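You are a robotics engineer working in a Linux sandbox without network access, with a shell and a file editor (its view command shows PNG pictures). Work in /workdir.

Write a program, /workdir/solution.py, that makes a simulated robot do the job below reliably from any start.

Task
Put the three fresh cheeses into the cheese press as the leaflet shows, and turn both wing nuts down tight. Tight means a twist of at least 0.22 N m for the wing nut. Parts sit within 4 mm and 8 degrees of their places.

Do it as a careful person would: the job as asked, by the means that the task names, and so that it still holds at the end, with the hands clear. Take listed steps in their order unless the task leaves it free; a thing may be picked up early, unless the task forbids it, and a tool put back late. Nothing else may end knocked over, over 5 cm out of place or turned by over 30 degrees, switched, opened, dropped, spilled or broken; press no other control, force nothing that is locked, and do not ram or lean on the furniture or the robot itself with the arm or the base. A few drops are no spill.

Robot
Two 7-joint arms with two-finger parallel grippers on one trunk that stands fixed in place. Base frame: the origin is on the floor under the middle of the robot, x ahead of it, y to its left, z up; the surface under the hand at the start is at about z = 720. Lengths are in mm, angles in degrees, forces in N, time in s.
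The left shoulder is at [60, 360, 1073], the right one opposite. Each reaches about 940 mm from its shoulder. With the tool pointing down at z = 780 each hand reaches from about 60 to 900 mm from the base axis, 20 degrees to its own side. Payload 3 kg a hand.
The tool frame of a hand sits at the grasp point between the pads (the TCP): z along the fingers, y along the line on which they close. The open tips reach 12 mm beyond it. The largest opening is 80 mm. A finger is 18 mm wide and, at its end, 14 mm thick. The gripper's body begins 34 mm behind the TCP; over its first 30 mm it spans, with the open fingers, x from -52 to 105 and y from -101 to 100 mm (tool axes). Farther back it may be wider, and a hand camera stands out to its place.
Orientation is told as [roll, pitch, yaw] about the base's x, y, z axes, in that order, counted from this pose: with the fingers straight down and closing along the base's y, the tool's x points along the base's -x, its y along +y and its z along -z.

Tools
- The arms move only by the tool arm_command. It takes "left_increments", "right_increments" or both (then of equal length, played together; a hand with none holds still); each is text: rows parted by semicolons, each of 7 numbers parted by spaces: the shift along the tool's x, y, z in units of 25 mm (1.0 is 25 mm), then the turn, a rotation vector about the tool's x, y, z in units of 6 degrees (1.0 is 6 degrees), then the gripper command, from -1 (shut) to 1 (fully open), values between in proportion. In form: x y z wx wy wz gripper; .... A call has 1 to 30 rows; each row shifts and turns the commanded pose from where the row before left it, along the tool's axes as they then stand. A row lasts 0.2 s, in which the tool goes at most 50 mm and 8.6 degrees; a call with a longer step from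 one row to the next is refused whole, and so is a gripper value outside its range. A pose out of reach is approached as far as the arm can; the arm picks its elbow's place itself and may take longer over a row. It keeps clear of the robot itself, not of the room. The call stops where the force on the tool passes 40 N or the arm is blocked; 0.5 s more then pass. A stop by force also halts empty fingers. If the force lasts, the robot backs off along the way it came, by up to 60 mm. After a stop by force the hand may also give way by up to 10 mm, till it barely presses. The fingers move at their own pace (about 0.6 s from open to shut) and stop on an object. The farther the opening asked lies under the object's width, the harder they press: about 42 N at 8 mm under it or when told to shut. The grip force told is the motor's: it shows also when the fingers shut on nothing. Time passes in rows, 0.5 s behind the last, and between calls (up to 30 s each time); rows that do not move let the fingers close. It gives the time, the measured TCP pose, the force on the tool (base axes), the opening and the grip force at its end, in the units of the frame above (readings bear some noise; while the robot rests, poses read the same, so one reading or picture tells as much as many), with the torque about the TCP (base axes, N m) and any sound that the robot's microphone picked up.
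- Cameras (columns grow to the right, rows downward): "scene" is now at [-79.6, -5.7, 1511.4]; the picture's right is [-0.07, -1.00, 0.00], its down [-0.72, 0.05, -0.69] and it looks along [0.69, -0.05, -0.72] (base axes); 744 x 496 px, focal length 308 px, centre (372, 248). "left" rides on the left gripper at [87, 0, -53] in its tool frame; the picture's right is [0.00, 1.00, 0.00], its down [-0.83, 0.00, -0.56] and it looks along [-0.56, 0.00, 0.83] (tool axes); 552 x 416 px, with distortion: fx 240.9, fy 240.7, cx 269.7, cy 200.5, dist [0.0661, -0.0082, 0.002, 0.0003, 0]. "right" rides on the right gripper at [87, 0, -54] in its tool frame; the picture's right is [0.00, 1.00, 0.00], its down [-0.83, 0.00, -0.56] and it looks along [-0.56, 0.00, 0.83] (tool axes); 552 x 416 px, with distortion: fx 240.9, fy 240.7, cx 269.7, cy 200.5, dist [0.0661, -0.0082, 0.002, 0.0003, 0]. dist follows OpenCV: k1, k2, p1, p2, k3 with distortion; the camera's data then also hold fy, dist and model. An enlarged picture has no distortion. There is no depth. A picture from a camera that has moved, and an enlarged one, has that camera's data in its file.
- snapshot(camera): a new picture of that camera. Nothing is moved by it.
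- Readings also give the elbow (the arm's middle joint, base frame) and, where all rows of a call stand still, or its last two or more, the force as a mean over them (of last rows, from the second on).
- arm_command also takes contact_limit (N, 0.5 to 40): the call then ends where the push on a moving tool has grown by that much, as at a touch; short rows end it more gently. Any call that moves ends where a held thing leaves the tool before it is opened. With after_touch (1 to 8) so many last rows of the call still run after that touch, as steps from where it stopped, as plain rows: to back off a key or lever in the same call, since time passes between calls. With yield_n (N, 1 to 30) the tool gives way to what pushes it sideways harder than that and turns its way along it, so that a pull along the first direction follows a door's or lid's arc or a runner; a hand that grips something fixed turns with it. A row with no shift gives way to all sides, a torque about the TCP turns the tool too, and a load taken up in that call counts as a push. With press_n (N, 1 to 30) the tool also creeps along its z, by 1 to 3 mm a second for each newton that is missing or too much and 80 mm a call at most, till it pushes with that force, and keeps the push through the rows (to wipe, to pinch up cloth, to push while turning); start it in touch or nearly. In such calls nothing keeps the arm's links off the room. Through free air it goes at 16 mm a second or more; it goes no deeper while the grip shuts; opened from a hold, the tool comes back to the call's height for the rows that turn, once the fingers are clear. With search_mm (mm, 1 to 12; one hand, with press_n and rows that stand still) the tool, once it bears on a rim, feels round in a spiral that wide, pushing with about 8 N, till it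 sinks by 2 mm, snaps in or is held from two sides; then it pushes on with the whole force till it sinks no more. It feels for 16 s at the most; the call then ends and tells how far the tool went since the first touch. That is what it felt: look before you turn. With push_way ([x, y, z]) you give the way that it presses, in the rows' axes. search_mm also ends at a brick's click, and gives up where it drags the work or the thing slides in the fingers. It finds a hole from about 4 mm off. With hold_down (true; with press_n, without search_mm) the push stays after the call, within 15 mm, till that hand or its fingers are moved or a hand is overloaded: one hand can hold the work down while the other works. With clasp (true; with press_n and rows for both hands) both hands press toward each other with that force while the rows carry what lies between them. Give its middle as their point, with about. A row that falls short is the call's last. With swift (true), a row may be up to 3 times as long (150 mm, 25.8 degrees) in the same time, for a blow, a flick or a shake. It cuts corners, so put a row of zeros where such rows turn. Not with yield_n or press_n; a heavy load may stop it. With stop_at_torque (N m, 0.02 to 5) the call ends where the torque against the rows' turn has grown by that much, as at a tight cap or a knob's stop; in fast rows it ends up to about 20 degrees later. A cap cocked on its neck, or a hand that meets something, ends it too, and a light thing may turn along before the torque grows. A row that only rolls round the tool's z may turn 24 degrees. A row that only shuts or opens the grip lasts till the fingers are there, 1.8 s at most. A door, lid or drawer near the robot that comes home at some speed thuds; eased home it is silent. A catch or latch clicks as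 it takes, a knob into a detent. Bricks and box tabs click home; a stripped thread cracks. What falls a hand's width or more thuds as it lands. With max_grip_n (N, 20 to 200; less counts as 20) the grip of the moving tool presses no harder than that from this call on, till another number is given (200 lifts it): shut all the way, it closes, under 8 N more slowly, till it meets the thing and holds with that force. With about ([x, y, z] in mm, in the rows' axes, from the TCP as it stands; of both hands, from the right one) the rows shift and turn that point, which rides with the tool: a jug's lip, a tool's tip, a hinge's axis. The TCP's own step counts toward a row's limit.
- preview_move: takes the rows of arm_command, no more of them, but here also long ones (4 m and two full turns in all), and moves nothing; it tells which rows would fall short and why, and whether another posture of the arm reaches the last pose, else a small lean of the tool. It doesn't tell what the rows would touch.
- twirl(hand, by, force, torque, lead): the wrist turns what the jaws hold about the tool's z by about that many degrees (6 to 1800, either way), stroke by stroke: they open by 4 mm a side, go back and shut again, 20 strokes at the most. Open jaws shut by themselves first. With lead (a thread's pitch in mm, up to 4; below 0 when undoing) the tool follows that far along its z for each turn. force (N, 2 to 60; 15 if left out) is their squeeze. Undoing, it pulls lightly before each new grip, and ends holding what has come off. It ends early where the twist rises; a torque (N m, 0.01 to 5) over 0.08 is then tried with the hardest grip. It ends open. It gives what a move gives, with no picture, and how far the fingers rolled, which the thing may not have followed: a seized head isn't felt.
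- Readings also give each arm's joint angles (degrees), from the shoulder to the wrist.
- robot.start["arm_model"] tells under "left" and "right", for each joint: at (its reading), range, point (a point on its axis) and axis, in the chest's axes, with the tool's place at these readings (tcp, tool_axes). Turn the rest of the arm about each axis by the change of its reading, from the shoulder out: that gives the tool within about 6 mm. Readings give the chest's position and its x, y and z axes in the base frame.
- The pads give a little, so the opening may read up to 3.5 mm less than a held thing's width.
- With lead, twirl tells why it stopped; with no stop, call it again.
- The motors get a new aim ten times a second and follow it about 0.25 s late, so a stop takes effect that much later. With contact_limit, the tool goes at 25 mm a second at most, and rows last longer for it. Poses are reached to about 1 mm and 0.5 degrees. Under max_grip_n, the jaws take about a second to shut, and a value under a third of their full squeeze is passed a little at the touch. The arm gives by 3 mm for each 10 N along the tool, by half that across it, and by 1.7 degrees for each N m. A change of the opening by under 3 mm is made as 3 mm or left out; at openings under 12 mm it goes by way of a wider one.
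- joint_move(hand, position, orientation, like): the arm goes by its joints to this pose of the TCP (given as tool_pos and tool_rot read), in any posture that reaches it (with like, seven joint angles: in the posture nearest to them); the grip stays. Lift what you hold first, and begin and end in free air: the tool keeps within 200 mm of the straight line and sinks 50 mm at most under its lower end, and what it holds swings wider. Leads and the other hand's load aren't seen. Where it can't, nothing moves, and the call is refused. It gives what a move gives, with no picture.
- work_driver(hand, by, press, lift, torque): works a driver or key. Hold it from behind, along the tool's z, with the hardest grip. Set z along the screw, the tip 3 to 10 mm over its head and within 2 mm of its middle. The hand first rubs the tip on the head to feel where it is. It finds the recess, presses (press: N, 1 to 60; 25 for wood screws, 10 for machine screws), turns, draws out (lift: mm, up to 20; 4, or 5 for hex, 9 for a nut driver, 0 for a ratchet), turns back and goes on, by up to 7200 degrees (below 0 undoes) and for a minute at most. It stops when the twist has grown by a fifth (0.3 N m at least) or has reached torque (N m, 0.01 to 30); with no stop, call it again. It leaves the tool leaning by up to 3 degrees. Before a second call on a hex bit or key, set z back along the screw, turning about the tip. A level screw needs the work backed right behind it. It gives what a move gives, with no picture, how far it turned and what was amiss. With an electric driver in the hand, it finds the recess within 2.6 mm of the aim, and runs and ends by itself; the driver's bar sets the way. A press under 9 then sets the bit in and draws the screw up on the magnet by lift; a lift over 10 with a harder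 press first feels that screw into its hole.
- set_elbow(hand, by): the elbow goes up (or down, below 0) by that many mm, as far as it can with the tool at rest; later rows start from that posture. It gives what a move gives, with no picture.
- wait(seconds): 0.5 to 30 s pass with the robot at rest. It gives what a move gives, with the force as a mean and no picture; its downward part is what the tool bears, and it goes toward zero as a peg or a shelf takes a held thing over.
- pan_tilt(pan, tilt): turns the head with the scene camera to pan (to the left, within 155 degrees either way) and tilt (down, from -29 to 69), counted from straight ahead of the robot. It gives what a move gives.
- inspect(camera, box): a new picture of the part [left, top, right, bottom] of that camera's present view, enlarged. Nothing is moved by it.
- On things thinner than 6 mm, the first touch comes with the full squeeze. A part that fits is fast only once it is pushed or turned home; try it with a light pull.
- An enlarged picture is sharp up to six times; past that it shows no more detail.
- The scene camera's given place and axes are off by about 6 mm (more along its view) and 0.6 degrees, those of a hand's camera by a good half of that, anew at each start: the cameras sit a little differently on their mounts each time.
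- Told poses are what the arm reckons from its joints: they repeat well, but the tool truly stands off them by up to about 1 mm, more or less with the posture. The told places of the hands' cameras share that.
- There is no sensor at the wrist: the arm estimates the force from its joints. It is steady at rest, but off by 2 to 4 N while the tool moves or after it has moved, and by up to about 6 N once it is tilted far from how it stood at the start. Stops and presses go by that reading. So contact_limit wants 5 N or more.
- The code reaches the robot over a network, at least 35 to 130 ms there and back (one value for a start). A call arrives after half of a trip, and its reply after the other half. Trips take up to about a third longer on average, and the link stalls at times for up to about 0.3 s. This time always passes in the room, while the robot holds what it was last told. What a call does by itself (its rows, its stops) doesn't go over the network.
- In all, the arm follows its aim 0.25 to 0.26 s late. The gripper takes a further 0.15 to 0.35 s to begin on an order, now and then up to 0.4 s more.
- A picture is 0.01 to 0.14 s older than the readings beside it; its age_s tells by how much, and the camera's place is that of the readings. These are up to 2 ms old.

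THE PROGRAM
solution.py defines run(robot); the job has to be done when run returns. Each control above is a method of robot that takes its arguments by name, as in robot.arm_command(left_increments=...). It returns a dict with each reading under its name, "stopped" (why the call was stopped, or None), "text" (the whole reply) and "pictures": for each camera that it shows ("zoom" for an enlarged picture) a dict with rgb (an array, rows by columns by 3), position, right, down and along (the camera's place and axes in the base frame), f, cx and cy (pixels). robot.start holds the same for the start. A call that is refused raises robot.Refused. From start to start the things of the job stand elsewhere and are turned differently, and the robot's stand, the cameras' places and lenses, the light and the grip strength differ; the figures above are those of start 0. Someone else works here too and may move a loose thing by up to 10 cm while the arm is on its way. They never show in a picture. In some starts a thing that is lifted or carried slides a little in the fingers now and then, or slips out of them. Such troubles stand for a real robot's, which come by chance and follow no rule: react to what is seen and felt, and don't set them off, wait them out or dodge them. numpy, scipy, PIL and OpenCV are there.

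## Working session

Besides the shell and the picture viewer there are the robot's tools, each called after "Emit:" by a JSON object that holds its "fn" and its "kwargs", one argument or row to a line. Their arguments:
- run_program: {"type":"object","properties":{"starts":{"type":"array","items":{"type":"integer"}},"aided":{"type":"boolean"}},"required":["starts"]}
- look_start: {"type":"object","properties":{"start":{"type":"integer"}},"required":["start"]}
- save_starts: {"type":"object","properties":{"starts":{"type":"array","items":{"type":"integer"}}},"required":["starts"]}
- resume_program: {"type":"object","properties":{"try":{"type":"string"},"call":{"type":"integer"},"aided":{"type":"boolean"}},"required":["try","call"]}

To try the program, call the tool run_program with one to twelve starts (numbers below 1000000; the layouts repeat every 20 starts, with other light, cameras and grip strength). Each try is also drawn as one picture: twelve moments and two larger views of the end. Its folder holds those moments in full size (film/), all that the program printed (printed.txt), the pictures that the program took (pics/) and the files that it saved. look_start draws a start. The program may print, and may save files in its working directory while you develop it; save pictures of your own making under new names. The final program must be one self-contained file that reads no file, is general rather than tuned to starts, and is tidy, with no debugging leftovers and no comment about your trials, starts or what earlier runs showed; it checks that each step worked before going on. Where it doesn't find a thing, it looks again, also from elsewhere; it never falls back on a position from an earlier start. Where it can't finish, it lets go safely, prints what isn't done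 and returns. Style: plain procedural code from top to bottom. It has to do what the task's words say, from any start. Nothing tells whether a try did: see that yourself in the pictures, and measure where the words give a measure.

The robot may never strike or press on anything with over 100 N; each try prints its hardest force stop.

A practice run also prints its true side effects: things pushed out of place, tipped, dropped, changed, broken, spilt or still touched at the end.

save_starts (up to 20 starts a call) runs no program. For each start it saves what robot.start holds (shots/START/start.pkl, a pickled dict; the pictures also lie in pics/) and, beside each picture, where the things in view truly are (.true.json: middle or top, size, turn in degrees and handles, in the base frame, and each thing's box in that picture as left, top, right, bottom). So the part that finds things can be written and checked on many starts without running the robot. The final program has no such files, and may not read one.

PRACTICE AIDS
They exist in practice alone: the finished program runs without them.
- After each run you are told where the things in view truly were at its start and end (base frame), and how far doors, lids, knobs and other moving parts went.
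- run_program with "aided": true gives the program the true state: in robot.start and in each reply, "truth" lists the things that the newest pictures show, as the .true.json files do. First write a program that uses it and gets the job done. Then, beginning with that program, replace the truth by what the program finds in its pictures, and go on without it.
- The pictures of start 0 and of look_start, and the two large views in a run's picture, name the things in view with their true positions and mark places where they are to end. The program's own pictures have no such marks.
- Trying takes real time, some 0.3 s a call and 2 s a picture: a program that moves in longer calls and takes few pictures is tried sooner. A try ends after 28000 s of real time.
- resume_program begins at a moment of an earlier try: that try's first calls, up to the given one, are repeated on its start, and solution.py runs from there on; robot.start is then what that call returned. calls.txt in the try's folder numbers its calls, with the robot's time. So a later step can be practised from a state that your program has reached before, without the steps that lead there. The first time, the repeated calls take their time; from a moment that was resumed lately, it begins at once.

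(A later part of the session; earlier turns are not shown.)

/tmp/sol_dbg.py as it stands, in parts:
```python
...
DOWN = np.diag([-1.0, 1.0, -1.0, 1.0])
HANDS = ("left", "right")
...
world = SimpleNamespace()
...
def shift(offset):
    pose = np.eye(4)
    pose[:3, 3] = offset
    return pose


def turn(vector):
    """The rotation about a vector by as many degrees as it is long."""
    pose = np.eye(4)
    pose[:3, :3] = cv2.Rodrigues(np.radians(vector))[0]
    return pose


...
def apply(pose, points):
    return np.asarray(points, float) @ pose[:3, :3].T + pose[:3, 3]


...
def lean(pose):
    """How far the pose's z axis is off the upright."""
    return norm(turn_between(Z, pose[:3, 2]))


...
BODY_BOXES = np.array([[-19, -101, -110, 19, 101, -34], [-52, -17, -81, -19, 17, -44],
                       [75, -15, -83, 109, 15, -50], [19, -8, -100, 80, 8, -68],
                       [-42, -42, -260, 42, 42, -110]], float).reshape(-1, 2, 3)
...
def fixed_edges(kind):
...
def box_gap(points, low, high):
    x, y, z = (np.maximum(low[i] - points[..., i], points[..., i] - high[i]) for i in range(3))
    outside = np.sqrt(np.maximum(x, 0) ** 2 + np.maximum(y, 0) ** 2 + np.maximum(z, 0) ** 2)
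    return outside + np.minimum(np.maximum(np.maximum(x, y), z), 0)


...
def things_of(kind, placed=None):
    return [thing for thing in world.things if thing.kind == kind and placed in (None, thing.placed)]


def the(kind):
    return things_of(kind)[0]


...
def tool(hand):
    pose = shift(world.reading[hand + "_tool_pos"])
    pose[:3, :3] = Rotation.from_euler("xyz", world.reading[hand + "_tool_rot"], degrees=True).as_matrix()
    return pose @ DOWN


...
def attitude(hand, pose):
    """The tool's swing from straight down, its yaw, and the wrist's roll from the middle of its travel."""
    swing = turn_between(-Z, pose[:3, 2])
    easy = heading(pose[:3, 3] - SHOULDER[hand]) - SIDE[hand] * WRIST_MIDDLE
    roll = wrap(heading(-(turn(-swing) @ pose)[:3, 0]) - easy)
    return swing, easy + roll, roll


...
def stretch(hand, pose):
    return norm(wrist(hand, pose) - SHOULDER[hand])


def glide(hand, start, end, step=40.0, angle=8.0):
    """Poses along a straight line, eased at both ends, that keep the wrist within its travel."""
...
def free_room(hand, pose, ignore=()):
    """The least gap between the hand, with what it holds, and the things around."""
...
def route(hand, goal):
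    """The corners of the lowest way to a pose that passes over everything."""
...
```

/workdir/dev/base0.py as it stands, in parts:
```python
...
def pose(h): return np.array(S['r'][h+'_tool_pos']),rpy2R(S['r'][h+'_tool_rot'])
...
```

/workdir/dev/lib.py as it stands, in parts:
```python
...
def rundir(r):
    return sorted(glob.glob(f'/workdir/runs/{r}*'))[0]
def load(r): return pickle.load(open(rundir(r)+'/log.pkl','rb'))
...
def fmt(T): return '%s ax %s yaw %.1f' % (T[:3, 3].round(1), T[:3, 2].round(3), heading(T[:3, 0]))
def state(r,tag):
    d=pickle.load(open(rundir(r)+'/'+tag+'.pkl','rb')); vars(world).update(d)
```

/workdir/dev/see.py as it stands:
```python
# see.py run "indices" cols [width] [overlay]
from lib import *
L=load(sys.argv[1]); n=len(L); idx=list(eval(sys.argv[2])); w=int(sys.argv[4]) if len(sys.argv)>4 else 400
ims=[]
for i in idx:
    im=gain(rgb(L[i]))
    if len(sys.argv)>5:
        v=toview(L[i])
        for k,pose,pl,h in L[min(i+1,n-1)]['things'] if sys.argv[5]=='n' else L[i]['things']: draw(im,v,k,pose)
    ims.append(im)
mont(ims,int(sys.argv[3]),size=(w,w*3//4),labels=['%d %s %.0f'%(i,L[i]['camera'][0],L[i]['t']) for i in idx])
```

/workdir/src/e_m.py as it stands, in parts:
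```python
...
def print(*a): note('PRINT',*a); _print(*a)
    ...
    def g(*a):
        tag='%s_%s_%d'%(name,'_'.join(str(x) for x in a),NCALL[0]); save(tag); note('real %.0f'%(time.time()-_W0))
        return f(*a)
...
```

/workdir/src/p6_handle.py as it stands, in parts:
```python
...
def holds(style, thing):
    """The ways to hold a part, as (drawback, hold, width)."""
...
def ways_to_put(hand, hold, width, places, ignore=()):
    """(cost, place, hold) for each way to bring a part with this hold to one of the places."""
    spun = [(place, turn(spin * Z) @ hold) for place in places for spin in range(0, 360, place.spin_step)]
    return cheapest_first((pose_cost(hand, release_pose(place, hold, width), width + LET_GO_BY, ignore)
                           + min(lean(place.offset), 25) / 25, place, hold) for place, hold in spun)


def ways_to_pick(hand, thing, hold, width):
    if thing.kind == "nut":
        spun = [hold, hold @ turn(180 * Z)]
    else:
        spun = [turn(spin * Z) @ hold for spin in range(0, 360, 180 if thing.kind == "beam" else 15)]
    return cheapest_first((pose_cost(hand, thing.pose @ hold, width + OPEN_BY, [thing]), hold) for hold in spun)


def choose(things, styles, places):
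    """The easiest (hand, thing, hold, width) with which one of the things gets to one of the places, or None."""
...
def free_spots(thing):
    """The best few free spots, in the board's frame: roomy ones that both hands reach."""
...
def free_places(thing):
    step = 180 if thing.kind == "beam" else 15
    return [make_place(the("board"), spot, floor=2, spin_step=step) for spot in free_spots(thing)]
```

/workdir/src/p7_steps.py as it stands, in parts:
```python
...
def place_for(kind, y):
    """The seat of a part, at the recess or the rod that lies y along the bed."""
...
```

View /workdir/runs/032_start55/film.png

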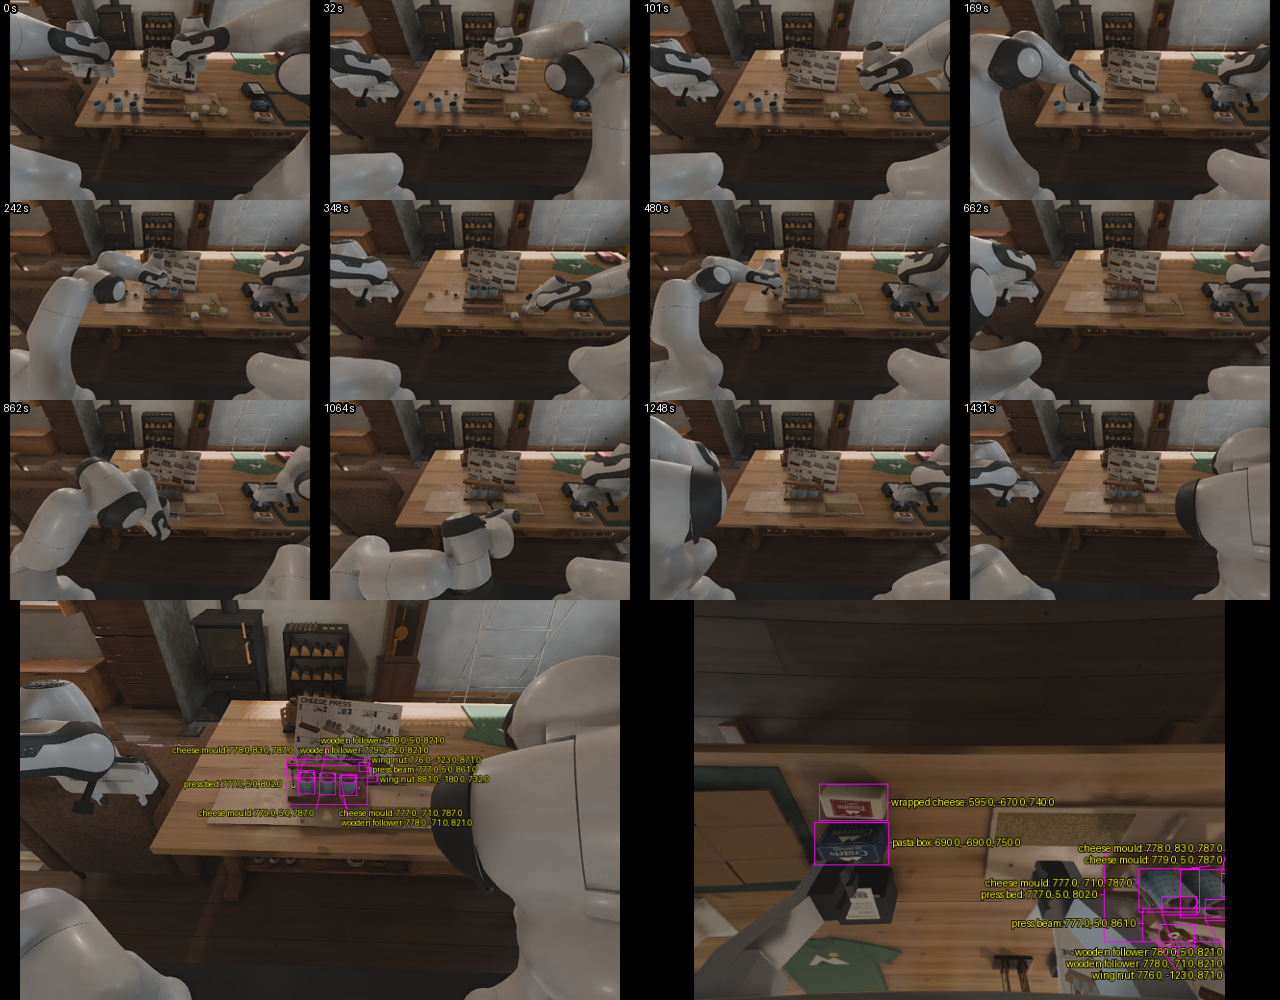

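```bash
cd /workdir; awk '$1>760' runs/032_start55/notes.txt | grep -v "SAVE\|real\|stroke" | cut -c1-160 | head -70
```

```text
 770.1 find_bed_again d [0.  0.3 0. ] [-0.  -0.  -0.1] ERR [  1.1   0.3 -56. ] tilt 0.0/0 beyond -27
 777.3 examine nut #124 0.80 d [-0.7  0.8  3.3] [-6.   9.  -0.2] ERR [0.7 0.4 0.4] tilt 89.9/90
 777.3 choose ['nut tips'] right nut at [ 741. -379.  739.] hold [-2.  7. 17.] 45 w 40 sw -27,-36 roll 99 cpu 89
 789.3 examine nut #126 0.78 d [-0.   0.1  0. ] [ 0.1 -0.3  0.4] ERR [0.7 0.5 0.4] tilt 90.0/90
 796.9   STOP arm_command stopped in row 12 (right hand): the force on the tool changed by as much as was asked; the commanded pose now 
 799.8 grip 40.0 37.9
 801.6 fit_load #127 0.76 d [-0.2 -0.1 -0. ] [ 0.5 -0.5 -0. ] ERR [ 0.5 -0.1  1. ] tilt 90.1/90
 806.8   STOP arm_command stopped in row 22 (right hand): the held thing left the tool; the commanded pose is now the measured one
 806.8   SLIP right nut rows 30 from [ 726. -368.  798.] at [583. -43. 845.] to [563.   5. 753.] F 0.0 
 806.8 PRINT start the right nut: the nut has slipped out of the right hand
 829.3 find_bed_again d [-0.8 -0.5  0. ] [-0.   0.  -0.2] ERR [  0.3  -0.2 -56. ] tilt 0.0/0 beyond -29
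 832.6 find_again nut missing []
 841.7 examine nut #133 0.80 d [ 3.1  0.3 -5. ] [ 5.6 -7.3  1.3] ERR [-0.3 -1.  -0.9] tilt 90.2/90
 851.0 choose ['nut tips'] left nut at [567.  -3. 728.] hold [-2.  6. 14.] 67 w 40 sw -4,-23 roll 72 cpu 96
 857.4 examine nut #135 0.77 d [2.  0.2 0.1] [ 0.  -0.3  0. ] ERR [ 1.7 -0.8 -0.9] tilt 90.4/90
 868.5 grip 39.2 37.2
 870.3 fit_load #136 0.80 d [-1.4  0.3  1.6] [ 0.3 -0.2  0.1] ERR [-0.2 -0.5  1.1] tilt 90.4/90
 876.5 fit_load #137 0.78 d [-1.5  1.5 -1.3] [-1.5 -0.4  0. ] ERR [-2.1  1.7 -0. ] tilt 23.5/23
 879.7 fit_load #138 0.77 d [ 0.  -0.1  0.2] [-0.6 -0.1  0.1] ERR [-2.   0.9  0. ] tilt 24.0/24
 882.8 line_up sw 20,-40 roll -89
 897.8 examine nut #139 0.60 d [-1.2 -1.6 -0.5] [ 16.5 -18.7  87.9] ERR [-0.9 -1.3  3.1] tilt 1.9/0
 903.0 choose ['nut'] right nut at [562.  23. 723.] hold [ 0.  0. 15.] 180 w 17 sw -2,-1 roll -16 cpu 97
 910.0 examine nut #141 0.72 d [-0.2 -1.4 -0. ] [0.  0.2 0.2] ERR [-1.1 -2.7  3.1] tilt 1.8/0
 920.2 grip 15.6 37.9
 921.8   STOP arm_command stopped in row 6 (right hand): the held thing left the tool; the commanded pose is now the measured one
 921.8   SLIP right nut rows 6 from [562.  22. 739.] at [561.  22. 788.] to [562.  22. 789.] F 29.3 
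 921.8 PRINT start the right nut: the nut has slipped out of the right hand
 945.1 find_bed_again d [-0.7 -0.3  0. ] [-0.  0.  0.] ERR [ -0.4  -0.5 -56. ] tilt 0.0/0 beyond -29
 953.7 find_again nut missing []
 961.7 examine nut #147 0.58 d [-1.3 -1.4  3.5] [3.  7.4 3.5] ERR [-0.5 -0.6  1.7] tilt 91.0/90
 961.7 choose ['nut tips'] none
 972.3 choose ['nut tips', 'nut ends'] right nut at [584.  25. 731.] hold [13. 10. 11.] 90 w 22 sw 2,3 roll -133 cpu 105
 981.1 examine nut #149 0.56 d [-0.8  1.7  0. ] [-0.2 -0.1 -2.3] ERR [-1.1  0.8  1.7] tilt 91.1/90
 991.3 grip 20.0 38.4
 993.0 fit_load #150 0.75 d [ 1.4 -1.4 -0.3] [-4.3 -1.9  3.3] ERR [-0.4  0.5  1.8] tilt 92.2/92
 999.4 fit_load #151 0.73 d [-0.7  1.6 -0.5] [0.5 0.3 0.3] ERR [0.9 0.4 0.5] tilt 89.9/90
1002.5 fit_load #152 0.72 d [-0.2  0.3 -0.2] [ 0.   0.  -0.1] ERR [0.4 0.8 0.8] tilt 89.8/90
1005.8 line_up sw 15,1 roll 7
1026.1 examine nut #153 0.60 d [ 0.8 -3.7 -1.3] [18.1 -0.2  1. ] ERR [ 1.3  0.1 -0.8] tilt 90.3/90
1026.1 choose ['nut tips'] left nut at [571.   1. 728.] hold [-2.  6. 14.] 67 w 40 sw 0,-23 roll 82 cpu 110
1036.4 examine nut #155 0.76 d [0.6 0.  0.1] [-0.2 -0.2 -0.3] ERR [ 1.9  0.2 -0.8] tilt 90.5/90
1046.8 grip 39.2 37.0
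1048.6 fit_load #156 0.83 d [-2.1 -0.   1.4] [-0.1  0.2 -0.3] ERR [-0.1 -0.3  1.1] tilt 90.3/90
1054.8 fit_load #157 0.80 d [-1.8  1.3 -1.3] [-0.8 -0.7 -0.1] ERR [-2.   0.7 -0.3] tilt 23.2/23
1058.0 fit_load #158 0.80 d [-0.1 -0.1  0.1] [-0.8 -0.3  0. ] ERR [-2.3  1.1  0. ] tilt 23.7/24
1061.2 line_up sw 33,-35 roll -74
1083.6 examine nut #159 0.84 d [ 1.7 -0.6 -2. ] [-14.9 -20.7 -73.6] ERR [ 0.1 -0.7  1.6] tilt 0.7/0
1083.6 choose ['nut'] right nut at [565. -16. 722.] hold [ 0.  0. 15.] 180 w 17 sw 0,-1 roll 4 cpu 111
1088.8 examine nut #161 0.76 d [ 0.1 -0.2 -0. ] [-0.2 -0.4 -0.3] ERR [ 0.1 -0.8  1.6] tilt 1.0/0
1099.2 grip 16.0 38.0
1100.9 fit_load #162 0.76 d [-0.   1.1 -0.5] [-0.5  0.2 -0. ] ERR [ 1.1 -0.   1.2] tilt 1.2/0
1106.0 fit_load #163 0.73 d [-0.1  0.5  0.4] [-0.  -0.5 -0. ] ERR [ 0.3 -0.5  1.5] tilt 0.8/1
1106.0 fit_rods 0.71 d [-0.8 -0.3  0. ] [-0. -0. -0.]
1109.3 line_up sw -0,0 roll 144
1111.6   STOP arm_command stopped in row 9 (right hand): the force on the tool changed by as much as was asked; the commanded pose now l
1122.9   STOP arm_command stopped in row 1 (right hand): it sank and bears again, or is held from two sides; the commanded pose is now t
1128.1   STOP arm_command stopped in row 7 (right hand): the force on the tool changed by as much as was asked; the commanded pose now l
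1128.1 catch_thread True h 7.7
1128.1 fit_load #164 0.75 d [-0.1 -0.6 -0.4] [-1.1 -0.1  0. ] ERR [-0.2 -0.9  1.2] tilt 0.5/0
1239.5 examine nut #165 0.79 d [ 19.    1.9 -17. ] [-59.7 -54.6  69.4] ERR [ 0.3 -0.2  0.1] tilt 65.9/66
1239.5 choose ['nut tips'] none
1239.5 choose ['nut tips', 'nut ends'] none
1239.5 PRINT start the left nut: a nut cannot be stood on its foot
1265.4 find_bed_again d [ 1.3 -0.3 -0. ] [-0.  -0.  -0.2] ERR [  1.1  -0.1 -56. ] tilt 0.0/0 beyond -30
1277.5 examine nut #171 0.81 d [-0.2  0.2  1. ] [-0.2 -0.6 -0.2] ERR [0.1 0.1 1.2] tilt 65.4/66
1277.5 choose ['nut tips'] none
1277.5 choose ['nut tips', 'nut ends'] none
1277.5 PRINT start the left nut: a nut cannot be stood on its foot
1301.5 find_bed_again d [0.6 0.2 0. ] [-0.  -0.  -0.1] ERR [  1.7   0.1 -56. ] tilt 0.0/0 beyond -29
1315.0 examine nut #177 0.70 d [-0.1  0.2  0.7] [-0.3  0.7  0.9] ERR [-0.   0.4  1.8] tilt 66.2/66
```

```bash
cd /workdir/dev; python3 see.py 032_start55 "[103,163,164,167,169,165]" 3 500; python3 - <<'E'
exec(open('/workdir/dev/lib.py').read())
L=load('032_start55')
for i in (103,140,163,164,165,167,169,175):
    print(i,L[i]['t'],[(t['name'][:10],t['centre'],t.get('tilt')) for t in L[i]['truth'] if 'beam' in t['name'] or 'nut' in t['name']])
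E
grep stroke /workdir/runs/032_start55/notes.txt
```

```text
103 619.1 [('press beam', [777.0, 6.0, 851.0], 0), ('wing nut', [731.0, -373.0, 739.0], 90), ('wing nut', [832.0, -202.0, 739.0], 90)]
140 897.8 [('press beam', [778.0, 5.0, 863.0], 8), ('wing nut', [563.0, 25.0, 731.0], 0), ('wing nut', [881.0, -180.0, 732.0], 66)]
163 1106.0 [('press beam', [778.0, 5.0, 863.0], 8), ('wing nut', [773.0, -123.0, 892.0], 1), ('wing nut', [881.0, -180.0, 732.0], 66)]
164 1128.1 [('press beam', [777.0, 5.0, 863.0], 7), ('wing nut', [777.0, -122.0, 877.0], 0), ('wing nut', [881.0, -180.0, 732.0], 66)]
165 1232.9 [('press beam', [777.0, 5.0, 861.0], 6), ('wing nut', [776.0, -123.0, 871.0], 0), ('wing nut', [881.0, -180.0, 732.0], 66)]
167 1254.0 [('press beam', [777.0, 5.0, 861.0], 6), ('wing nut', [776.0, -123.0, 871.0], 0), ('wing nut', [881.0, -180.0, 732.0], 66)]
169 1263.5 [('press beam', [777.0, 5.0, 861.0], 6), ('wing nut', [776.0, -123.0, 871.0], 0), ('wing nut', [881.0, -180.0, 732.0], 66)]
175 1299.6 [('press beam', [777.0, 5.0, 861.0], 6), ('wing nut', [776.0, -123.0, 871.0], 0), ('wing nut', [881.0, -180.0, 732.0], 66)]
1137.2 stroke right 180 False h 6.6 [776.7, -121.3, 881.2] F [0.9, 3.9, 2.7] w 16.0
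1146.7 stroke right 180 False h 6.0 [776.3, -121.8, 880.7] F [-3.0, 1.2, 2.3] w 16.0
1155.6 stroke right 179 False h 5.4 [775.9, -122.7, 879.8] F [-3.5, -2.0, 2.7] w 16.0
1165.6 stroke right 180 False h 4.7 [776.3, -122.7, 879.7] F [-2.4, 0.4, 2.6] w 16.0
1175.0 stroke right 180 False h 4.1 [776.3, -122.7, 878.8] F [-1.5, 0.8, 1.3] w 16.0
1183.9 stroke right 180 False h 3.5 [776.7, -122.4, 878.4] F [-3.0, -0.8, 2.5] w 16.0
1192.7 stroke right 179 False h 2.9 [776.9, -122.7, 878.2] F [-2.6, 0.7, 1.7] w 16.0
1202.2 stroke right 180 False h 2.2 [776.3, -123.2, 878.3] F [-1.5, -3.3, 4.5] w 16.0
1211.6 stroke right 181 False h 1.6 [776.5, -123.2, 876.1] F [-3.2, -1.4, 1.8] w 16.0
1221.3 stroke right 180 False h 1.0 [776.7, -122.5, 876.2] F [-3.1, -1.6, 3.3] w 16.0
```

View /workdir/a.png

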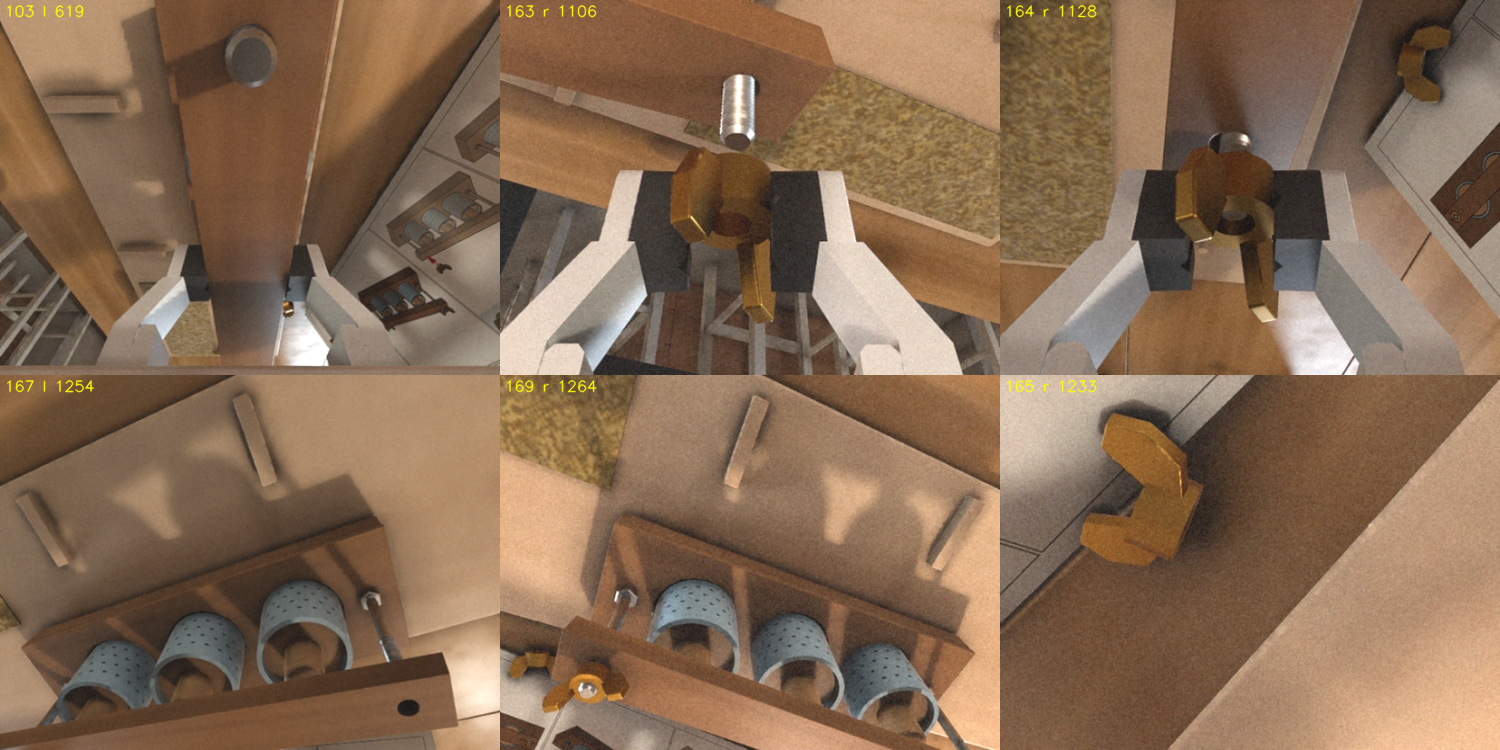

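```bash
cd /workdir/dev; python3 - <<'E'
exec(open('/workdir/dev/lib.py').read())
L=load('032_start55')
for i in range(103,120):
    h=L[i]['hands'][1][0]; T=inv(h)
    print(i,L[i]['t'],L[i]['camera'],T[:3,3].round(),T[:3,2].round(2),[(t['name'][:10],t['centre'],t.get('tilt')) for t in L[i]['truth'] if 'beam' in t['name'] or 'nut' in t['name']])
E
awk '$2>620 && $2<720' /workdir/runs/032_start55/calls.txt | tr '\n' ';'; ls /workdir/runs/032_start55/film /workdir/runs/032_start55/*.pkl | tr '\n' ' '
```

```text
103 619.1 left [ 428. -499. 1021.] [ 0.   -0.01 -1.  ] [('press beam', [777.0, 6.0, 851.0], 0), ('wing nut', [731.0, -373.0, 739.0], 90), ('wing nut', [832.0, -202.0, 739.0], 90)]
104 623.5 left [ 428. -499. 1021.] [ 0.   -0.01 -1.  ] [('press beam', [777.0, 6.0, 851.0], 0), ('wing nut', [731.0, -373.0, 739.0], 90), ('wing nut', [832.0, -202.0, 739.0], 90)]
105 634.7 right [ 770. -197.  815.] [ 0.51  0.19 -0.84] [('press beam', [777.0, 6.0, 851.0], 0), ('wing nut', [731.0, -373.0, 739.0], 90), ('wing nut', [832.0, -202.0, 739.0], 90)]
106 641.5 right [ 827. -177.  876.] [ 0.09 -0.21 -0.97] [('press beam', [777.0, 6.0, 851.0], 0), ('wing nut', [731.0, -373.0, 739.0], 90), ('wing nut', [832.0, -202.0, 739.0], 90)]
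107 666.2 left [ 430. -500. 1020.] [ 0.  0. -1.] [('press beam', [777.0, 5.0, 863.0], 8), ('wing nut', [731.0, -373.0, 739.0], 90), ('wing nut', [832.0, -202.0, 739.0], 90)]
108 668.0 left [ 430. -500. 1020.] [ 0.  0. -1.] [('press beam', [777.0, 5.0, 863.0], 8), ('wing nut', [731.0, -373.0, 739.0], 90), ('wing nut', [832.0, -202.0, 739.0], 90)]
109 675.5 right [712. -74. 984.] [-0.07  0.06 -1.  ] [('press beam', [777.0, 5.0, 863.0], 8), ('wing nut', [731.0, -373.0, 739.0], 90), ('wing nut', [832.0, -202.0, 739.0], 90)]
110 677.2 right [ 725. -127.  972.] [ 0.22  0.26 -0.94] [('press beam', [777.0, 5.0, 863.0], 8), ('wing nut', [731.0, -373.0, 739.0], 90), ('wing nut', [832.0, -202.0, 739.0], 90)]
111 684.1 right [ 755. -229.  791.] [ 0.6   0.39 -0.7 ] [('press beam', [777.0, 5.0, 863.0], 8), ('wing nut', [731.0, -373.0, 739.0], 90), ('wing nut', [832.0, -202.0, 739.0], 90)]
112 692.8 right [ 829. -200.  836.] [ 0.29 -0.15 -0.95] [('press beam', [777.0, 5.0, 863.0], 8), ('wing nut', [731.0, -373.0, 739.0], 90), ('wing nut', [832.0, -202.0, 739.0], 90)]
113 699.5 right [ 804. -223.  809.] [ 0.33  0.24 -0.91] [('press beam', [777.0, 5.0, 863.0], 8), ('wing nut', [731.0, -373.0, 739.0], 90), ('wing nut', [832.0, -202.0, 739.0], 90)]
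114 725.0 left [ 428. -500. 1020.] [ 0. -0. -1.] [('press beam', [778.0, 5.0, 863.0], 8), ('wing nut', [731.0, -373.0, 739.0], 90), ('wing nut', [881.0, -180.0, 732.0], 66)]
115 726.7 left [ 429. -500. 1020.] [ 0. -0. -1.] [('press beam', [778.0, 5.0, 863.0], 8), ('wing nut', [731.0, -373.0, 739.0], 90), ('wing nut', [881.0, -180.0, 732.0], 66)]
116 734.2 right [713. -75. 983.] [-0.07  0.05 -1.  ] [('press beam', [778.0, 5.0, 863.0], 8), ('wing nut', [731.0, -373.0, 739.0], 90), ('wing nut', [881.0, -180.0, 732.0], 66)]
117 736.0 right [ 729. -128.  973.] [ 0.22  0.26 -0.94] [('press beam', [778.0, 5.0, 863.0], 8), ('wing nut', [731.0, -373.0, 739.0], 90), ('wing nut', [881.0, -180.0, 732.0], 66)]
118 741.1 right [ 785. -190.  824.] [ 0.42  0.14 -0.9 ] [('press beam', [778.0, 5.0, 863.0], 8), ('wing nut', [731.0, -373.0, 739.0], 90), ('wing nut', [881.0, -180.0, 732.0], 66)]
119 746.8 right [ 829. -198.  838.] [ 0.29 -0.15 -0.95] [('press beam', [778.0, 5.0, 863.0], 8), ('wing nut', [731.0, -373.0, 739.0], 90), ('wing nut', [881.0, -180.0, 732.0], 66)]
463 620.7 s arm_command;464 621.7 s wait;465 623.5 s arm_command;466 623.5 s inspect;467 628.2 s arm_command;468 628.3 s preview_move;469 634.7 s arm_command;470 634.8 s inspect;471 635.0 s preview_move;472 641.5 s arm_command;473 641.6 s inspect;474 644.3 s preview_move;475 645.9 s arm_command;476 651.2 s arm_command;477 652.2 s arm_command;478 654.0 s arm_command;479 659.8 s arm_command;480 660.7 s arm_command;481 662.5 s arm_command;482 662.6 s preview_move;483 666.2 s arm_command;484 666.3 s inspect;485 666.4 s preview_move;486 668.0 s arm_command;487 668.0 s inspect;488 671.6 s arm_command;489 671.8 s preview_move;490 675.5 s arm_command;491 675.5 s inspect;492 675.6 s preview_move;493 677.2 s arm_command;494 677.3 s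 inspect;495 677.8 s preview_move;496 684.1 s arm_command;497 684.2 s inspect;498 684.4 s preview_move;499 691.1 s arm_command;500 692.8 s arm_command;501 692.9 s inspect;502 694.3 s preview_move;503 695.9 s arm_command;504 699.5 s arm_command;505 699.5 s inspect;506 701.0 s arm_command;507 701.7 s arm_command;508 702.5 s arm_command;509 703.2 s arm_command;510 704.0 s arm_command;511 707.1 s arm_command;512 708.9 s arm_command;513 710.2 s wait;514 711.9 s arm_command;515 713.8 s arm_command;516 715.0 s arm_command;517 719.6 s arm_command;/workdir/runs/032_start55/draw_bed_near__63.pkl /workdir/runs/032_start55/log.pkl /workdir/runs/032_start55/put_in_beam_391.pkl /workdir/runs/032_start55/put_in_cheese_-78.0_190.pkl /workdir/runs/032_start55/put_in_cheese_0.0_254.pkl /workdir/runs/032_start55/put_in_cheese_78.0_218.pkl /workdir/runs/032_start55/put_in_follower_-78.0_290.pkl /workdir/runs/032_start55/put_in_follower_0.0_359.pkl /workdir/runs/032_start55/put_in_follower_78.0_327.pkl /workdir/runs/032_start55/put_in_mould_-78.0_63.pkl /workdir/runs/032_start55/put_in_mould_-78.0_97.pkl /workdir/runs/032_start55/put_in_mould_0.0_158.pkl /workdir/runs/032_start55/put_in_mould_78.0_130.pkl /workdir/runs/032_start55/recover__477.pkl /workdir/runs/032_start55/recover__515.pkl /workdir/runs/032_start55/recover__537.pkl /workdir/runs/032_start55/recover__575.pkl /workdir/runs/032_start55/recover__656.pkl /workdir/runs/032_start55/recover__77.pkl /workdir/runs/032_start55/recover__845.pkl /workdir/runs/032_start55/recover__867.pkl /workdir/runs/032_start55/recover__890.pkl /workdir/runs/032_start55/recover__913.pkl /workdir/runs/032_start55/recover__935.pkl /workdir/runs/032_start55/start_nut_-128.0_466.pkl /workdir/runs/032_start55/start_nut_-128.0_494.pkl /workdir/runs/032_start55/start_nut_-128.0_531.pkl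 /workdir/runs/032_start55/start_nut_-128.0_553.pkl /workdir/runs/032_start55/start_nut_-128.0_598.pkl /workdir/runs/032_start55/start_nut_-128.0_676.pkl /workdir/runs/032_start55/start_nut_128.0_838.pkl /workdir/runs/032_start55/start_nut_128.0_861.pkl /workdir/runs/032_start55/start_nut_128.0_883.pkl /workdir/runs/032_start55/start_nut_128.0_906.pkl /workdir/runs/032_start55/start_nut_128.0_929.pkl /workdir/runs/032_start55/start_nut_128.0_951.pkl  /workdir/runs/032_start55/film: 00_0s.png 01_32s.png 02_101s.png 03_169s.png 04_242s.png 05_348s.png 06_480s.png 07_662s.png 08_862s.png 09_1064s.png 10_1248s.png 11_1431s.png 
```

```bash
cd /workdir/dev; cat >> lib.py <<'E'
def fake(L,i):
    "readings as at picture i"
    r={'t':L[i]['t']}
    for h,(fr,w) in zip(HANDS,L[i]['hands']):
        T=inv(fr); r[h+'_tool_pos']=T[:3,3]; r[h+'_tool_rot']=Rotation.from_matrix((T@DOWN)[:3,:3]).as_euler('xyz',degrees=True); r[h+'_gripper_width']=w
    world.reading=r
def att(h,p):
    s,y,r=attitude(h,p); return 'sw %.0f,%.0f roll %.0f'%(s[0],s[1],r)
E
python3 - <<'E'
exec(open('/workdir/dev/lib.py').read())
L=load('032_start55'); state('032_start55','recover__477'); fake(L,106)
nut=min(things_of('nut'),key=lambda n:abs(n.pose[1,3]+196)); print(fmt(nut.pose))
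beam=the('beam')
for d,hold,w in holds('nut ends',nut):
    for c,hh in ways_to_pick('right',nut,hold,w):
        if norm(hh[:3,3]-(10,10,12))<1.2 and abs(180-lean(hh)-84)<1: print(d,c,hh[:3,3],att('right',nut.pose@hh)); H=hh
goal=nut.pose@H@shift(-70*Z); world.reading['right_gripper_width']=37
print(fmt(tool('right')),fmt(goal))
path=[tool('right')]
for c in route('right',goal):
    print('corner',fmt(c)); path+=glide('right',path[-1],c)
pts=apply(beam.pose,fixed_edges('beam')[:,:3]); pts=np.vstack([pts,apply(the('bed').pose,fixed_edges('rods')[:,:3])])
for p in path:
    loc=apply(inv(p),pts); g=np.min([box_gap(loc,*b) for b in BODY_BOXES],axis=0); i=g.argmin()
    print(p[:3,3].round(),att('right',p),'room %.0f'%free_room('right',p),'gap %.0f'%g[i],loc[i].round(),'stretch %.0f'%stretch('right',p))
E
ls /workdir/runs/032_start55/pics | head -3
```

```text
[ 841.3 -196.4  739.3] ax [-0.8  -0.6  -0.01] yaw -53.4
1.2569609337199559 5.2622970537018645 [10.   10.06 11.78] sw -12,-17 roll 72
[ 826.7 -177.4  875.5] ax [ 0.09 -0.21 -0.97] yaw 156.7 [ 815.6 -194.5  817.7] ax [ 0.28 -0.2  -0.94] yaw -53.4
corner [ 826.7 -177.4  875.5] ax [ 0.09 -0.21 -0.97] yaw 156.7
corner [ 815.6 -194.5  875.5] ax [ 0.28 -0.2  -0.94] yaw -53.4
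corner [ 815.6 -194.5  817.7] ax [ 0.28 -0.2  -0.94] yaw -53.4
[ 827. -177.  876.] sw -12,-5 roll -82 room 37 gap 37 [ 71.  27. -15.] stretch 694
[ 827. -177.  876.] sw -12,-5 roll -82 room 37 gap 37 [ 71.  27. -15.] stretch 694
[ 826. -178.  876.] sw -12,-5 roll -79 room 38 gap 39 [ 69.  32. -15.] stretch 693
[ 826. -179.  876.] sw -12,-6 roll -72 room 35 gap 43 [ 57.  43. -14.] stretch 690
[ 825. -179.  876.] sw -12,-6 roll -64 room 30 gap 35 [ 45. 102. -11.] stretch 687
[ 825. -180.  876.] sw -12,-7 roll -57 room 26 gap 27 [ 31. 108. -11.] stretch 685
[ 824. -181.  876.] sw -12,-8 roll -50 room 21 gap 24 [ 36.  64. -17.] stretch 682
[ 824. -182.  876.] sw -12,-8 roll -42 room 18 gap 18 [ 27.  71. -18.] stretch 680
[ 823. -183.  876.] sw -12,-9 roll -35 room 15 gap 15 [ 20.  75. -19.] stretch 677
[ 823. -184.  876.] sw -12,-9 roll -28 room 15 gap 14 [ 10.  78. -20.] stretch 674
[ 822. -184.  876.] sw -12,-10 roll -21 room 14 gap 14 [ -1.  79. -20.] stretch 672
[ 822. -185.  876.] sw -12,-10 roll -13 room 14 gap 13 [-12.  78. -21.] stretch 669
[ 821. -186.  876.] sw -12,-11 roll -6 room 14 gap 13 [-21.  76. -21.] stretch 667
[ 821. -187.  876.] sw -12,-11 roll 1 room 17 gap 17 [-29.  71. -21.] stretch 664
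[ 820. -188.  876.] sw -12,-12 roll 8 room 22 gap 23 [-38.  66. -20.] stretch 662
[ 820. -188.  876.] sw -12,-13 roll 16 room 27 gap 29 [-29.  70.  -7.] stretch 659
[ 819. -189.  876.] sw -12,-13 roll 23 room 32 gap 33 [-38.  66.  -8.] stretch 657
[ 818. -190.  876.] sw -12,-14 roll 30 room 34 gap 34 [-64.  40. -22.] stretch 654
[ 818. -191.  876.] sw -12,-14 roll 38 room 31 gap 31 [-68.  32. -22.] stretch 652
[ 817. -192.  876.] sw -12,-15 roll 45 room 30 gap 30 [-72.  23. -22.] stretch 649
[ 817. -192.  876.] sw -12,-15 roll 52 room 31 gap 31 [-75.  14. -23.] stretch 647
[ 816. -193.  876.] sw -12,-16 roll 59 room 32 gap 32 [-76.   3. -23.] stretch 645
[ 816. -194.  876.] sw -12,-16 roll 67 room 32 gap 32 [-76.  -8. -23.] stretch 642
[ 816. -195.  876.] sw -12,-17 roll 70 room 31 gap 31 [-76. -13. -24.] stretch 641
[ 816. -195.  847.] sw -12,-17 roll 70 room 12 gap 11 [-57.  -4. -34.] stretch 643
[ 816. -195.  818.] sw -12,-17 roll 70 room -7 gap -6 [-45. -11. -60.] stretch 646
000_left.json
000_left.png
000_right.json
```

```bash
cd /workdir/dev; cat >> lib.py <<'E'
def first(r,pre):
    fs=sorted(glob.glob(rundir(r)+'/'+pre+'*.pkl'),key=lambda f:int(f[:-4].split('_')[-1])); return fs
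def lstate(r,pre,i=0):
    f=first(r,pre)[i]; d=pickle.load(open(f,'rb')); vars(world).update(d)
def offline():
    global in_reach,park
    in_reach=lambda h,g:True
    park=lambda h:None
E
python3 - <<'E'
exec(open('/workdir/dev/lib.py').read())
offline()
for r in ('032_start44','032_start50','032_start58','032_start47','032_start43','032_start46','030_start21'):
    lstate(r,'put_in_beam'); beam=the('beam'); print(r,apply(inv(beam.pose),the('bed').pose[:3,3]).round(), 'board',the('board').pose[:3,3].round(),'spots',[s[:3,3] for s in free_spots(beam)])
    across=turn(-90*Z)@DOWN
    for slant in (0,8,16,24,32):
        o=[]
        for hand in HANDS:
          for sg in (1,-1):
            hold=shift((0,47,9))@turn(sg*slant*Y)@shift(5.5*Z)@across; w=32+slant//6
            for c,hh in ways_to_pick(hand,beam,hold,w): o.append('%s %.1f put %s'%(hand,c,[round(x[0],1) for x in ways_to_put(hand,hh,w,free_places(beam),[beam])[:1]]))
        print('  ',slant,o)
E
```

```text
032_start44 [ 98.  15. -12.] board [771. -91. 720.] spots [array([-160.,  100.,    0.]), array([-160.,  140.,    0.]), array([-160.,  180.,    0.])]
   0 []
   8 []
   16 []
   24 []
   32 []
032_start50 [ 96.  28. -12.] board [ 767. -107.  720.] spots [array([-160.,  100.,    0.]), array([-160.,   60.,    0.]), array([-160.,  180.,    0.])]
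   0 []
   8 []
   16 []
   24 []
   32 []
032_start58 [108.   8. -12.] board [ 708. -145.  720.] spots [array([-160.,  140.,    0.]), array([-160.,  100.,    0.]), array([-160.,   60.,    0.])]
   0 []
   8 []
   16 []
   24 []
   32 []
032_start47 [115.  44. -12.] board [716. -55. 720.] spots [array([-160.,   60.,    0.]), array([-160.,  100.,    0.]), array([-160.,  140.,    0.])]
   0 []
   8 []
   16 []
   24 []
   32 []
032_start43 [120.  -0. -12.] board [703.  44. 720.] spots [array([-160.,  -40.,    0.]), array([-160.,    0.,    0.]), array([-160.,   40.,    0.])]
   0 []
   8 []
   16 ['left 2.9 put [np.float64(0.7)]', 'right 3.5 put [np.float64(0.7)]']
   24 []
   32 []
032_start46 [123.  -0. -12.] board [722.  45. 720.] spots [array([-160.,  -40.,    0.]), array([-160.,    0.,    0.]), array([-160.,   60.,    0.])]
   0 []
   8 []
   16 ['left 2.8 put [np.float64(0.7)]', 'right 3.0 put [np.float64(0.7)]']
   24 []
   32 []
030_start21 [121.  -0. -12.] board [727.  91. 720.] spots [array([-160., -100.,    0.]), array([-160., -140.,    0.]), array([-160.,  -20.,    0.])]
   0 []
   8 []
   16 ['left 4.2 put [np.float64(0.7)]', 'right 3.2 put [np.float64(0.7)]']
   24 []
   32 []
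```

```bash
cd /workdir/dev; python3 - <<'E'
exec(open('/workdir/dev/lib.py').read())
offline()
across=turn(-90*Z)@DOWN
for r in ('032_start44','032_start50','032_start58','032_start47','032_start43'):
    lstate(r,'put_in_beam'); beam=the('beam'); print(r)
    for off in (47,75,100,120,135):
      o=[]
      for slant in (0,6,12,18,24):
        cs=[c for hand in HANDS for sg in (1,-1) for c,hh in ways_to_pick(hand,beam,shift((0,off,9))@turn(sg*slant*Y)@shift(7*Z)@across,32+slant//6)]
        cs+=[c for hand in HANDS for sg in (1,-1) for c,hh in ways_to_pick(hand,beam,shift((0,off,9))@turn(sg*slant*Y)@shift(7*Z)@across@turn(180*Z),32+slant//6)]
        o.append('%5.1f'%min(cs,default=99))
      print('  ',off,*o)
lstate('032_start42','put_in_mould_0.0')
for t in world.things: print(t.kind,fmt(t.pose),t.placed)
m=things_of('mould',False)[0]
print(choose([m],['mould'],[place_for('mould',0)]))
E
grep -A8 "SAVE put_in_mould_0.0" /workdir/runs/032_start42/notes.txt | head -10 | cut -c1-170; awk '$1>100 && $1<200' /workdir/runs/032_start42/notes.txt | grep -v "SAVE\|real" | cut -c1-170
```

```text
032_start44
   47  99.0  99.0  99.0  99.0  99.0
   75  99.0  99.0  99.0  99.0  99.0
   100  99.0  99.0  99.0  99.0  99.0
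   120   2.6   1.8   1.2   1.0  99.0
   135   1.0   0.7   0.5   0.7  99.0
032_start50
   47  99.0  99.0  99.0  99.0  99.0
   75  99.0  99.0  99.0  99.0  99.0
   100  99.0   4.2   3.1   2.0  99.0
   120   1.1   0.7   0.6   0.7  99.0
   135   0.4   0.3   0.3   0.6  99.0
032_start58
   47  99.0  99.0  99.0  99.0  99.0
   75  99.0  99.0  99.0  99.0  99.0
   100  99.0  99.0  99.0  99.0  99.0
   120  99.0   4.4   2.8   1.6  99.0
   135   2.1   1.3   0.9   0.8  99.0
032_start47
   47  99.0  99.0  99.0  99.0  99.0
   75  99.0  99.0  99.0  99.0  99.0
   100  99.0  99.0   2.6   1.7  99.0
   120   0.7   0.7   0.7   0.7  99.0
   135   0.2   0.2   0.3   0.6  99.0
032_start43
   47  99.0  99.0   4.7   2.0  99.0
   75  99.0  99.0  99.0  99.0  99.0
   100  99.0  99.0  99.0   2.4  99.0
   120  99.0   4.1   2.1   1.2  99.0
   135   1.8   1.1   0.8   0.7  99.0
bed [769.  -73.7 730. ] ax [0. 0. 1.] yaw 1.7 False
beam [646.3 -75.7 742. ] ax [-0. -0.  1.] yaw 1.7 False
board [719.  -73.6 720. ] ax [-0. -0.  1.] yaw 1.7 False
leaflet [1057.6 -224.5  720. ] ax [-0.  0.  1.] yaw -0.1 False
mould [ 769.2 -149.5  756. ] ax [0. 0. 1.] yaw -13.0 True
mould [766.6   4.3 756. ] ax [0. 0. 1.] yaw 46.7 True
cheese [ 631.3 -332.4  733.3] ax [-0.08  0.03  1.  ] yaw 2.2 False
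cheese [ 795.1 -290.6  730.5] ax [0.07 0.05 1.  ] yaw 2.9 False
cheese [ 720.9 -362.4  732.2] ax [0.08 0.01 1.  ] yaw 4.4 False
follower [773.8 121.4 728.9] ax [ 0.01 -0.01  1.  ] yaw 0.2 False
follower [645.3 377.2 720.4] ax [0.   0.03 1.  ] yaw -2.6 False
follower [776.2 243.  728.8] ax [ 0.01 -0.01  1.  ] yaw 0.4 False
nut [ 835.1 -471.8  734.7] ax [-0.86  0.52  0.02] yaw -121.3 False
nut [ 818.9 -404.5  735.6] ax [ 0.29  0.96 -0.01] yaw 162.8 False
mould [700.4 206.4 781.7] ax [ 0.    0.08 -1.  ] yaw 2.0 False
None
 260.6 SAVE put_in_mould_0.0_175 call 175
 260.6 real 412
 260.6 choose ['mould'] none
 260.6 choose ['mould'] none
 260.6 PRINT put the middle mould in: no mould can be brought to its place
 260.6 SAVE recover__175 call 175
 260.6 real 413
 285.9 find_bed_again d [-0.3  1.4  0. ] [-0.   0.  -0.3] ERR [ -0.3  -0.3 -56. ] tilt 0.0/0 beyond -17
 285.9 SAVE put_in_mould_0.0_191 call 191
 285.9 real 440
 108.3 examine mould #23 0.84 d [ 0.1 -0.5 -0.2] [0.2 0.3 0. ] ERR [-0.1  0.3  0.2] tilt 0.1/0
 123.2 PRINT put the right mould in: the fingers have missed the mould
 148.0 find_bed_again d [-0.  0. -0.] [-0.  0. -0.] ERR [ -0.7  -0.3 -56. ] tilt 0.0/0 beyond -18
 148.0 choose ['mould'] right mould at [669. 162. 730.] hold [ 0.  0. 52.] 12 w 60 sw 10,-7 roll -32 cpu 38
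 156.0 PRINT put the right mould in: a mould is not where it was
 180.6 find_bed_again d [-0.2 -0.1 -0. ] [-0.  0.  0.] ERR [ -0.9  -0.4 -56. ] tilt 0.0/0 beyond -18
 188.2 find_again mould missing []
 188.2 choose ['mould'] left mould at [672. 258. 730.] hold [ 0.  0. 52.] 40 w 60 sw -23,-33 roll 19 cpu 41
 195.8 examine mould #34 0.76 d [-1.7  1.5 -0.3] [0.3 0.4 0. ] ERR [-0.9  0.6 -0.6] tilt 0.4/0
```

```bash
cd /workdir; awk '$1>400 && $1<480 || $1>640 && $1<725 || $1>890 && $1<925 || $1>1140 && $1<1172' runs/032_start46/notes.txt | grep -v "SAVE\|real\|stroke" | cut -c1-150
```

```text
 403.7 grip 23.0 31.9
 405.5 fit_load #62 0.84 d [-0.4 -0.4 -0.9] [-0.2  0.  -0. ] ERR [-0.1 -0.4  0.1] tilt 0.3/0
 410.4 fit_load #63 0.75 d [-0.9 -0.1 -0. ] [0.3 0.  0. ] ERR [-2.  -0.5  0.4] tilt 0.7/0
 410.4 fit_base mould 0.83 d [-0.4  0.3  0. ] [ 0. -0. -0.] ERR [-1.6 -0.3 -0. ] tilt 0.0/0
 413.8 line_up sw -0,-0 roll -27
 416.8 fit_load #64 0.48 d [-0.2  2.6  8. ] [3.3 0.  0.1] ERR [-1.6  1.6  8. ] tilt 3.5/0
 420.3 fit_load #65 0.75 d [ 0.  -3.1 -7.8] [-3.5 -0.1 -0. ] ERR [-1.7  0.4  0.2] tilt 3.2/3
 420.3 fit_base mould 0.81 d [-0.2 -0.1  0. ] [-0. -0. -0.] ERR [-1.9 -0.5 -0. ] tilt 0.0/0
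 423.9 fit_load #66 0.76 d [ 0.1 -0.1  0.2] [ 0. -0.  0.] ERR [-1.6 -0.6 -0.3] tilt 0.1/0
 423.9 fit_base mould 0.81 d [0.3 0.1 0. ] [ 0. -0. -0.] ERR [-1.6 -0.4 -0. ] tilt 0.0/0
 427.3 line_up sw -0,-0 roll -27
 430.3 fit_load #67 0.51 d [-0.   3.1  7.9] [ 4.1 -0.1  0. ] ERR [-1.9  1.6  8. ] tilt 4.0/0
 433.7 fit_load #68 0.76 d [ 0.2 -3.6 -7.7] [-4.2 -0.   0. ] ERR [-2.  -0.3  0.6] tilt 4.1/4
 433.7 fit_base mould 0.83 d [-0.2 -0.   0. ] [ 0. -0. -0.] ERR [-1.8  0.6 -0. ] tilt 0.0/0
 437.7 fit_load #69 0.78 d [-0.1  0.2 -0. ] [ 0.1 -0.1  0. ] ERR [-2.   0.2 -0. ] tilt 0.5/0
 437.7 fit_base mould 0.82 d [ 0. -0.  0.] [ 0. -0. -0.] ERR [-1.8  0.6 -0. ] tilt 0.0/0
 439.4 line_up sw 0,-0 roll -27
 442.4 fit_load #70 0.46 d [-0.1  2.9  7.1] [ 6.5 -0.  -0. ] ERR [-1.7 -0.   6.9] tilt 6.6/0
 444.8 PRINT put the left follower in: the follower does not go down to its seat
 449.1 fit_load #71 0.81 d [ 2.7 -1.8 -6.5] [-4.4 -4.3  0. ] ERR [-0.8 -0.   0.6] tilt 6.0/6
 452.6 fit_load #72 0.82 d [ 0.5 -0.2  0.1] [-0. -0.  0.] ERR [-0.8 -0.7  0.3] tilt 0.3/0
 455.9 line_up sw -0,-0 roll 42
 640.5 examine nut #103 0.82 d [-0.5  1.  -4.1] [-1.6 -3.   0.8] ERR [-0.7 -0.9 -0.5] tilt 90.1/90
 640.5 choose ['nut tips'] none
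 640.5 choose ['nut tips', 'nut ends'] right nut at [ 797. -387.  729.] hold [-13.  11.  11.] 90 w 22 sw -1,-2 roll -68 cpu 61
 648.6 examine nut #105 0.78 d [-0.4  0.  -0. ] [-0.1  0.2  0. ] ERR [-1.1 -0.9 -0.5] tilt 90.0/90
 663.1 PRINT start the right nut: the fingers have missed the nut
 686.1 find_bed_again d [ 1.7 -0.4 -0. ] [ 0.  -0.  -0.3] ERR [  0.9  -0.1 -56. ] tilt 0.0/0 beyond -20
 696.5 examine nut #110 0.79 d [ -0.4 -10.9   0.2] [  0.7   0.1 -36.8] ERR [-0.4 -0.9 -0.4] tilt 90.4/90
 696.5 choose ['nut tips'] none
 696.5 choose ['nut tips', 'nut ends'] right nut at [ 796. -398.  729.] hold [-13.  11.  11.] 90 w 22 sw -1,-1 roll 75 cpu 64
 706.9 examine nut #112 0.79 d [ 0.2 -0.1 -0. ] [-0.1  0.  -0.2] ERR [-0.2 -1.  -0.4] tilt 90.3/90
 721.3 PRINT start the right nut: the fingers have missed the nut
 891.0 choose ['nut tips', 'nut ends'] right nut at [540.  10. 730.] hold [-10.   9.  11.] 90 w 22 sw -8,-10 roll -117 cpu 88
 897.7 examine nut #133 0.72 d [ 0.1 -0.  -0.1] [ 0.2 -0.5 -0.7] ERR [-1.3  0.4  1.1] tilt 90.4/90
 908.5 grip 20.3 29.6
 910.3 fit_load #134 0.78 d [ 0.7  0.2 -1.2] [-1.9 -4.4 -4.7] ERR [-0.4 -0.9  0.7] tilt 89.2/89
 915.4 fit_load #135 0.33 d [-2.7 -0.2 -8.3] [-6.   3.3  4.4] ERR [ 4.8 -1.6 -6.4] tilt 86.3/89
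 919.1 fit_load #136 0.35 d [-0.9 -4.   5.6] [-11.9   3.6  -6.6] ERR [ 4.1 -4.2 -0.5] tilt 87.0/88
 923.2 fit_load #137 0.41 d [-2.  -1.  -0.7] [ 1.   5.7 -5.1] ERR [ 2.3 -3.5 -0.4] tilt 84.4/83
1149.8 examine nut #149 0.81 d [1.3 0.2 2.7] [ -7.3 -10.2   3.4] ERR [-1.2 -1.2  1.1] tilt 87.1/88
1149.8 choose ['nut tips'] none
1149.8 choose ['nut tips', 'nut ends'] right nut at [ 593. -275.  730.] hold [-13.  11.  11.] 90 w 22 sw 1,-3 roll -108 cpu 100
1157.8 examine nut #151 0.73 d [ 0.1  0.5 -0. ] [ 0.2 -0.1  0.7] ERR [-1.1 -0.6  1.1] tilt 86.9/88
1168.8 grip 16.0 31.4
1170.3   STOP arm_command stopped in row 5 (right hand): the held thing left the tool; the commanded pose is now the measured one
1170.3   SLIP right nut rows 6 from [ 605. -274.  744.] at [ 605. -275.  786.] to [ 605. -274.  794.] F 31.8 
1170.3 PRINT start the left nut: the nut has slipped out of the right hand
```

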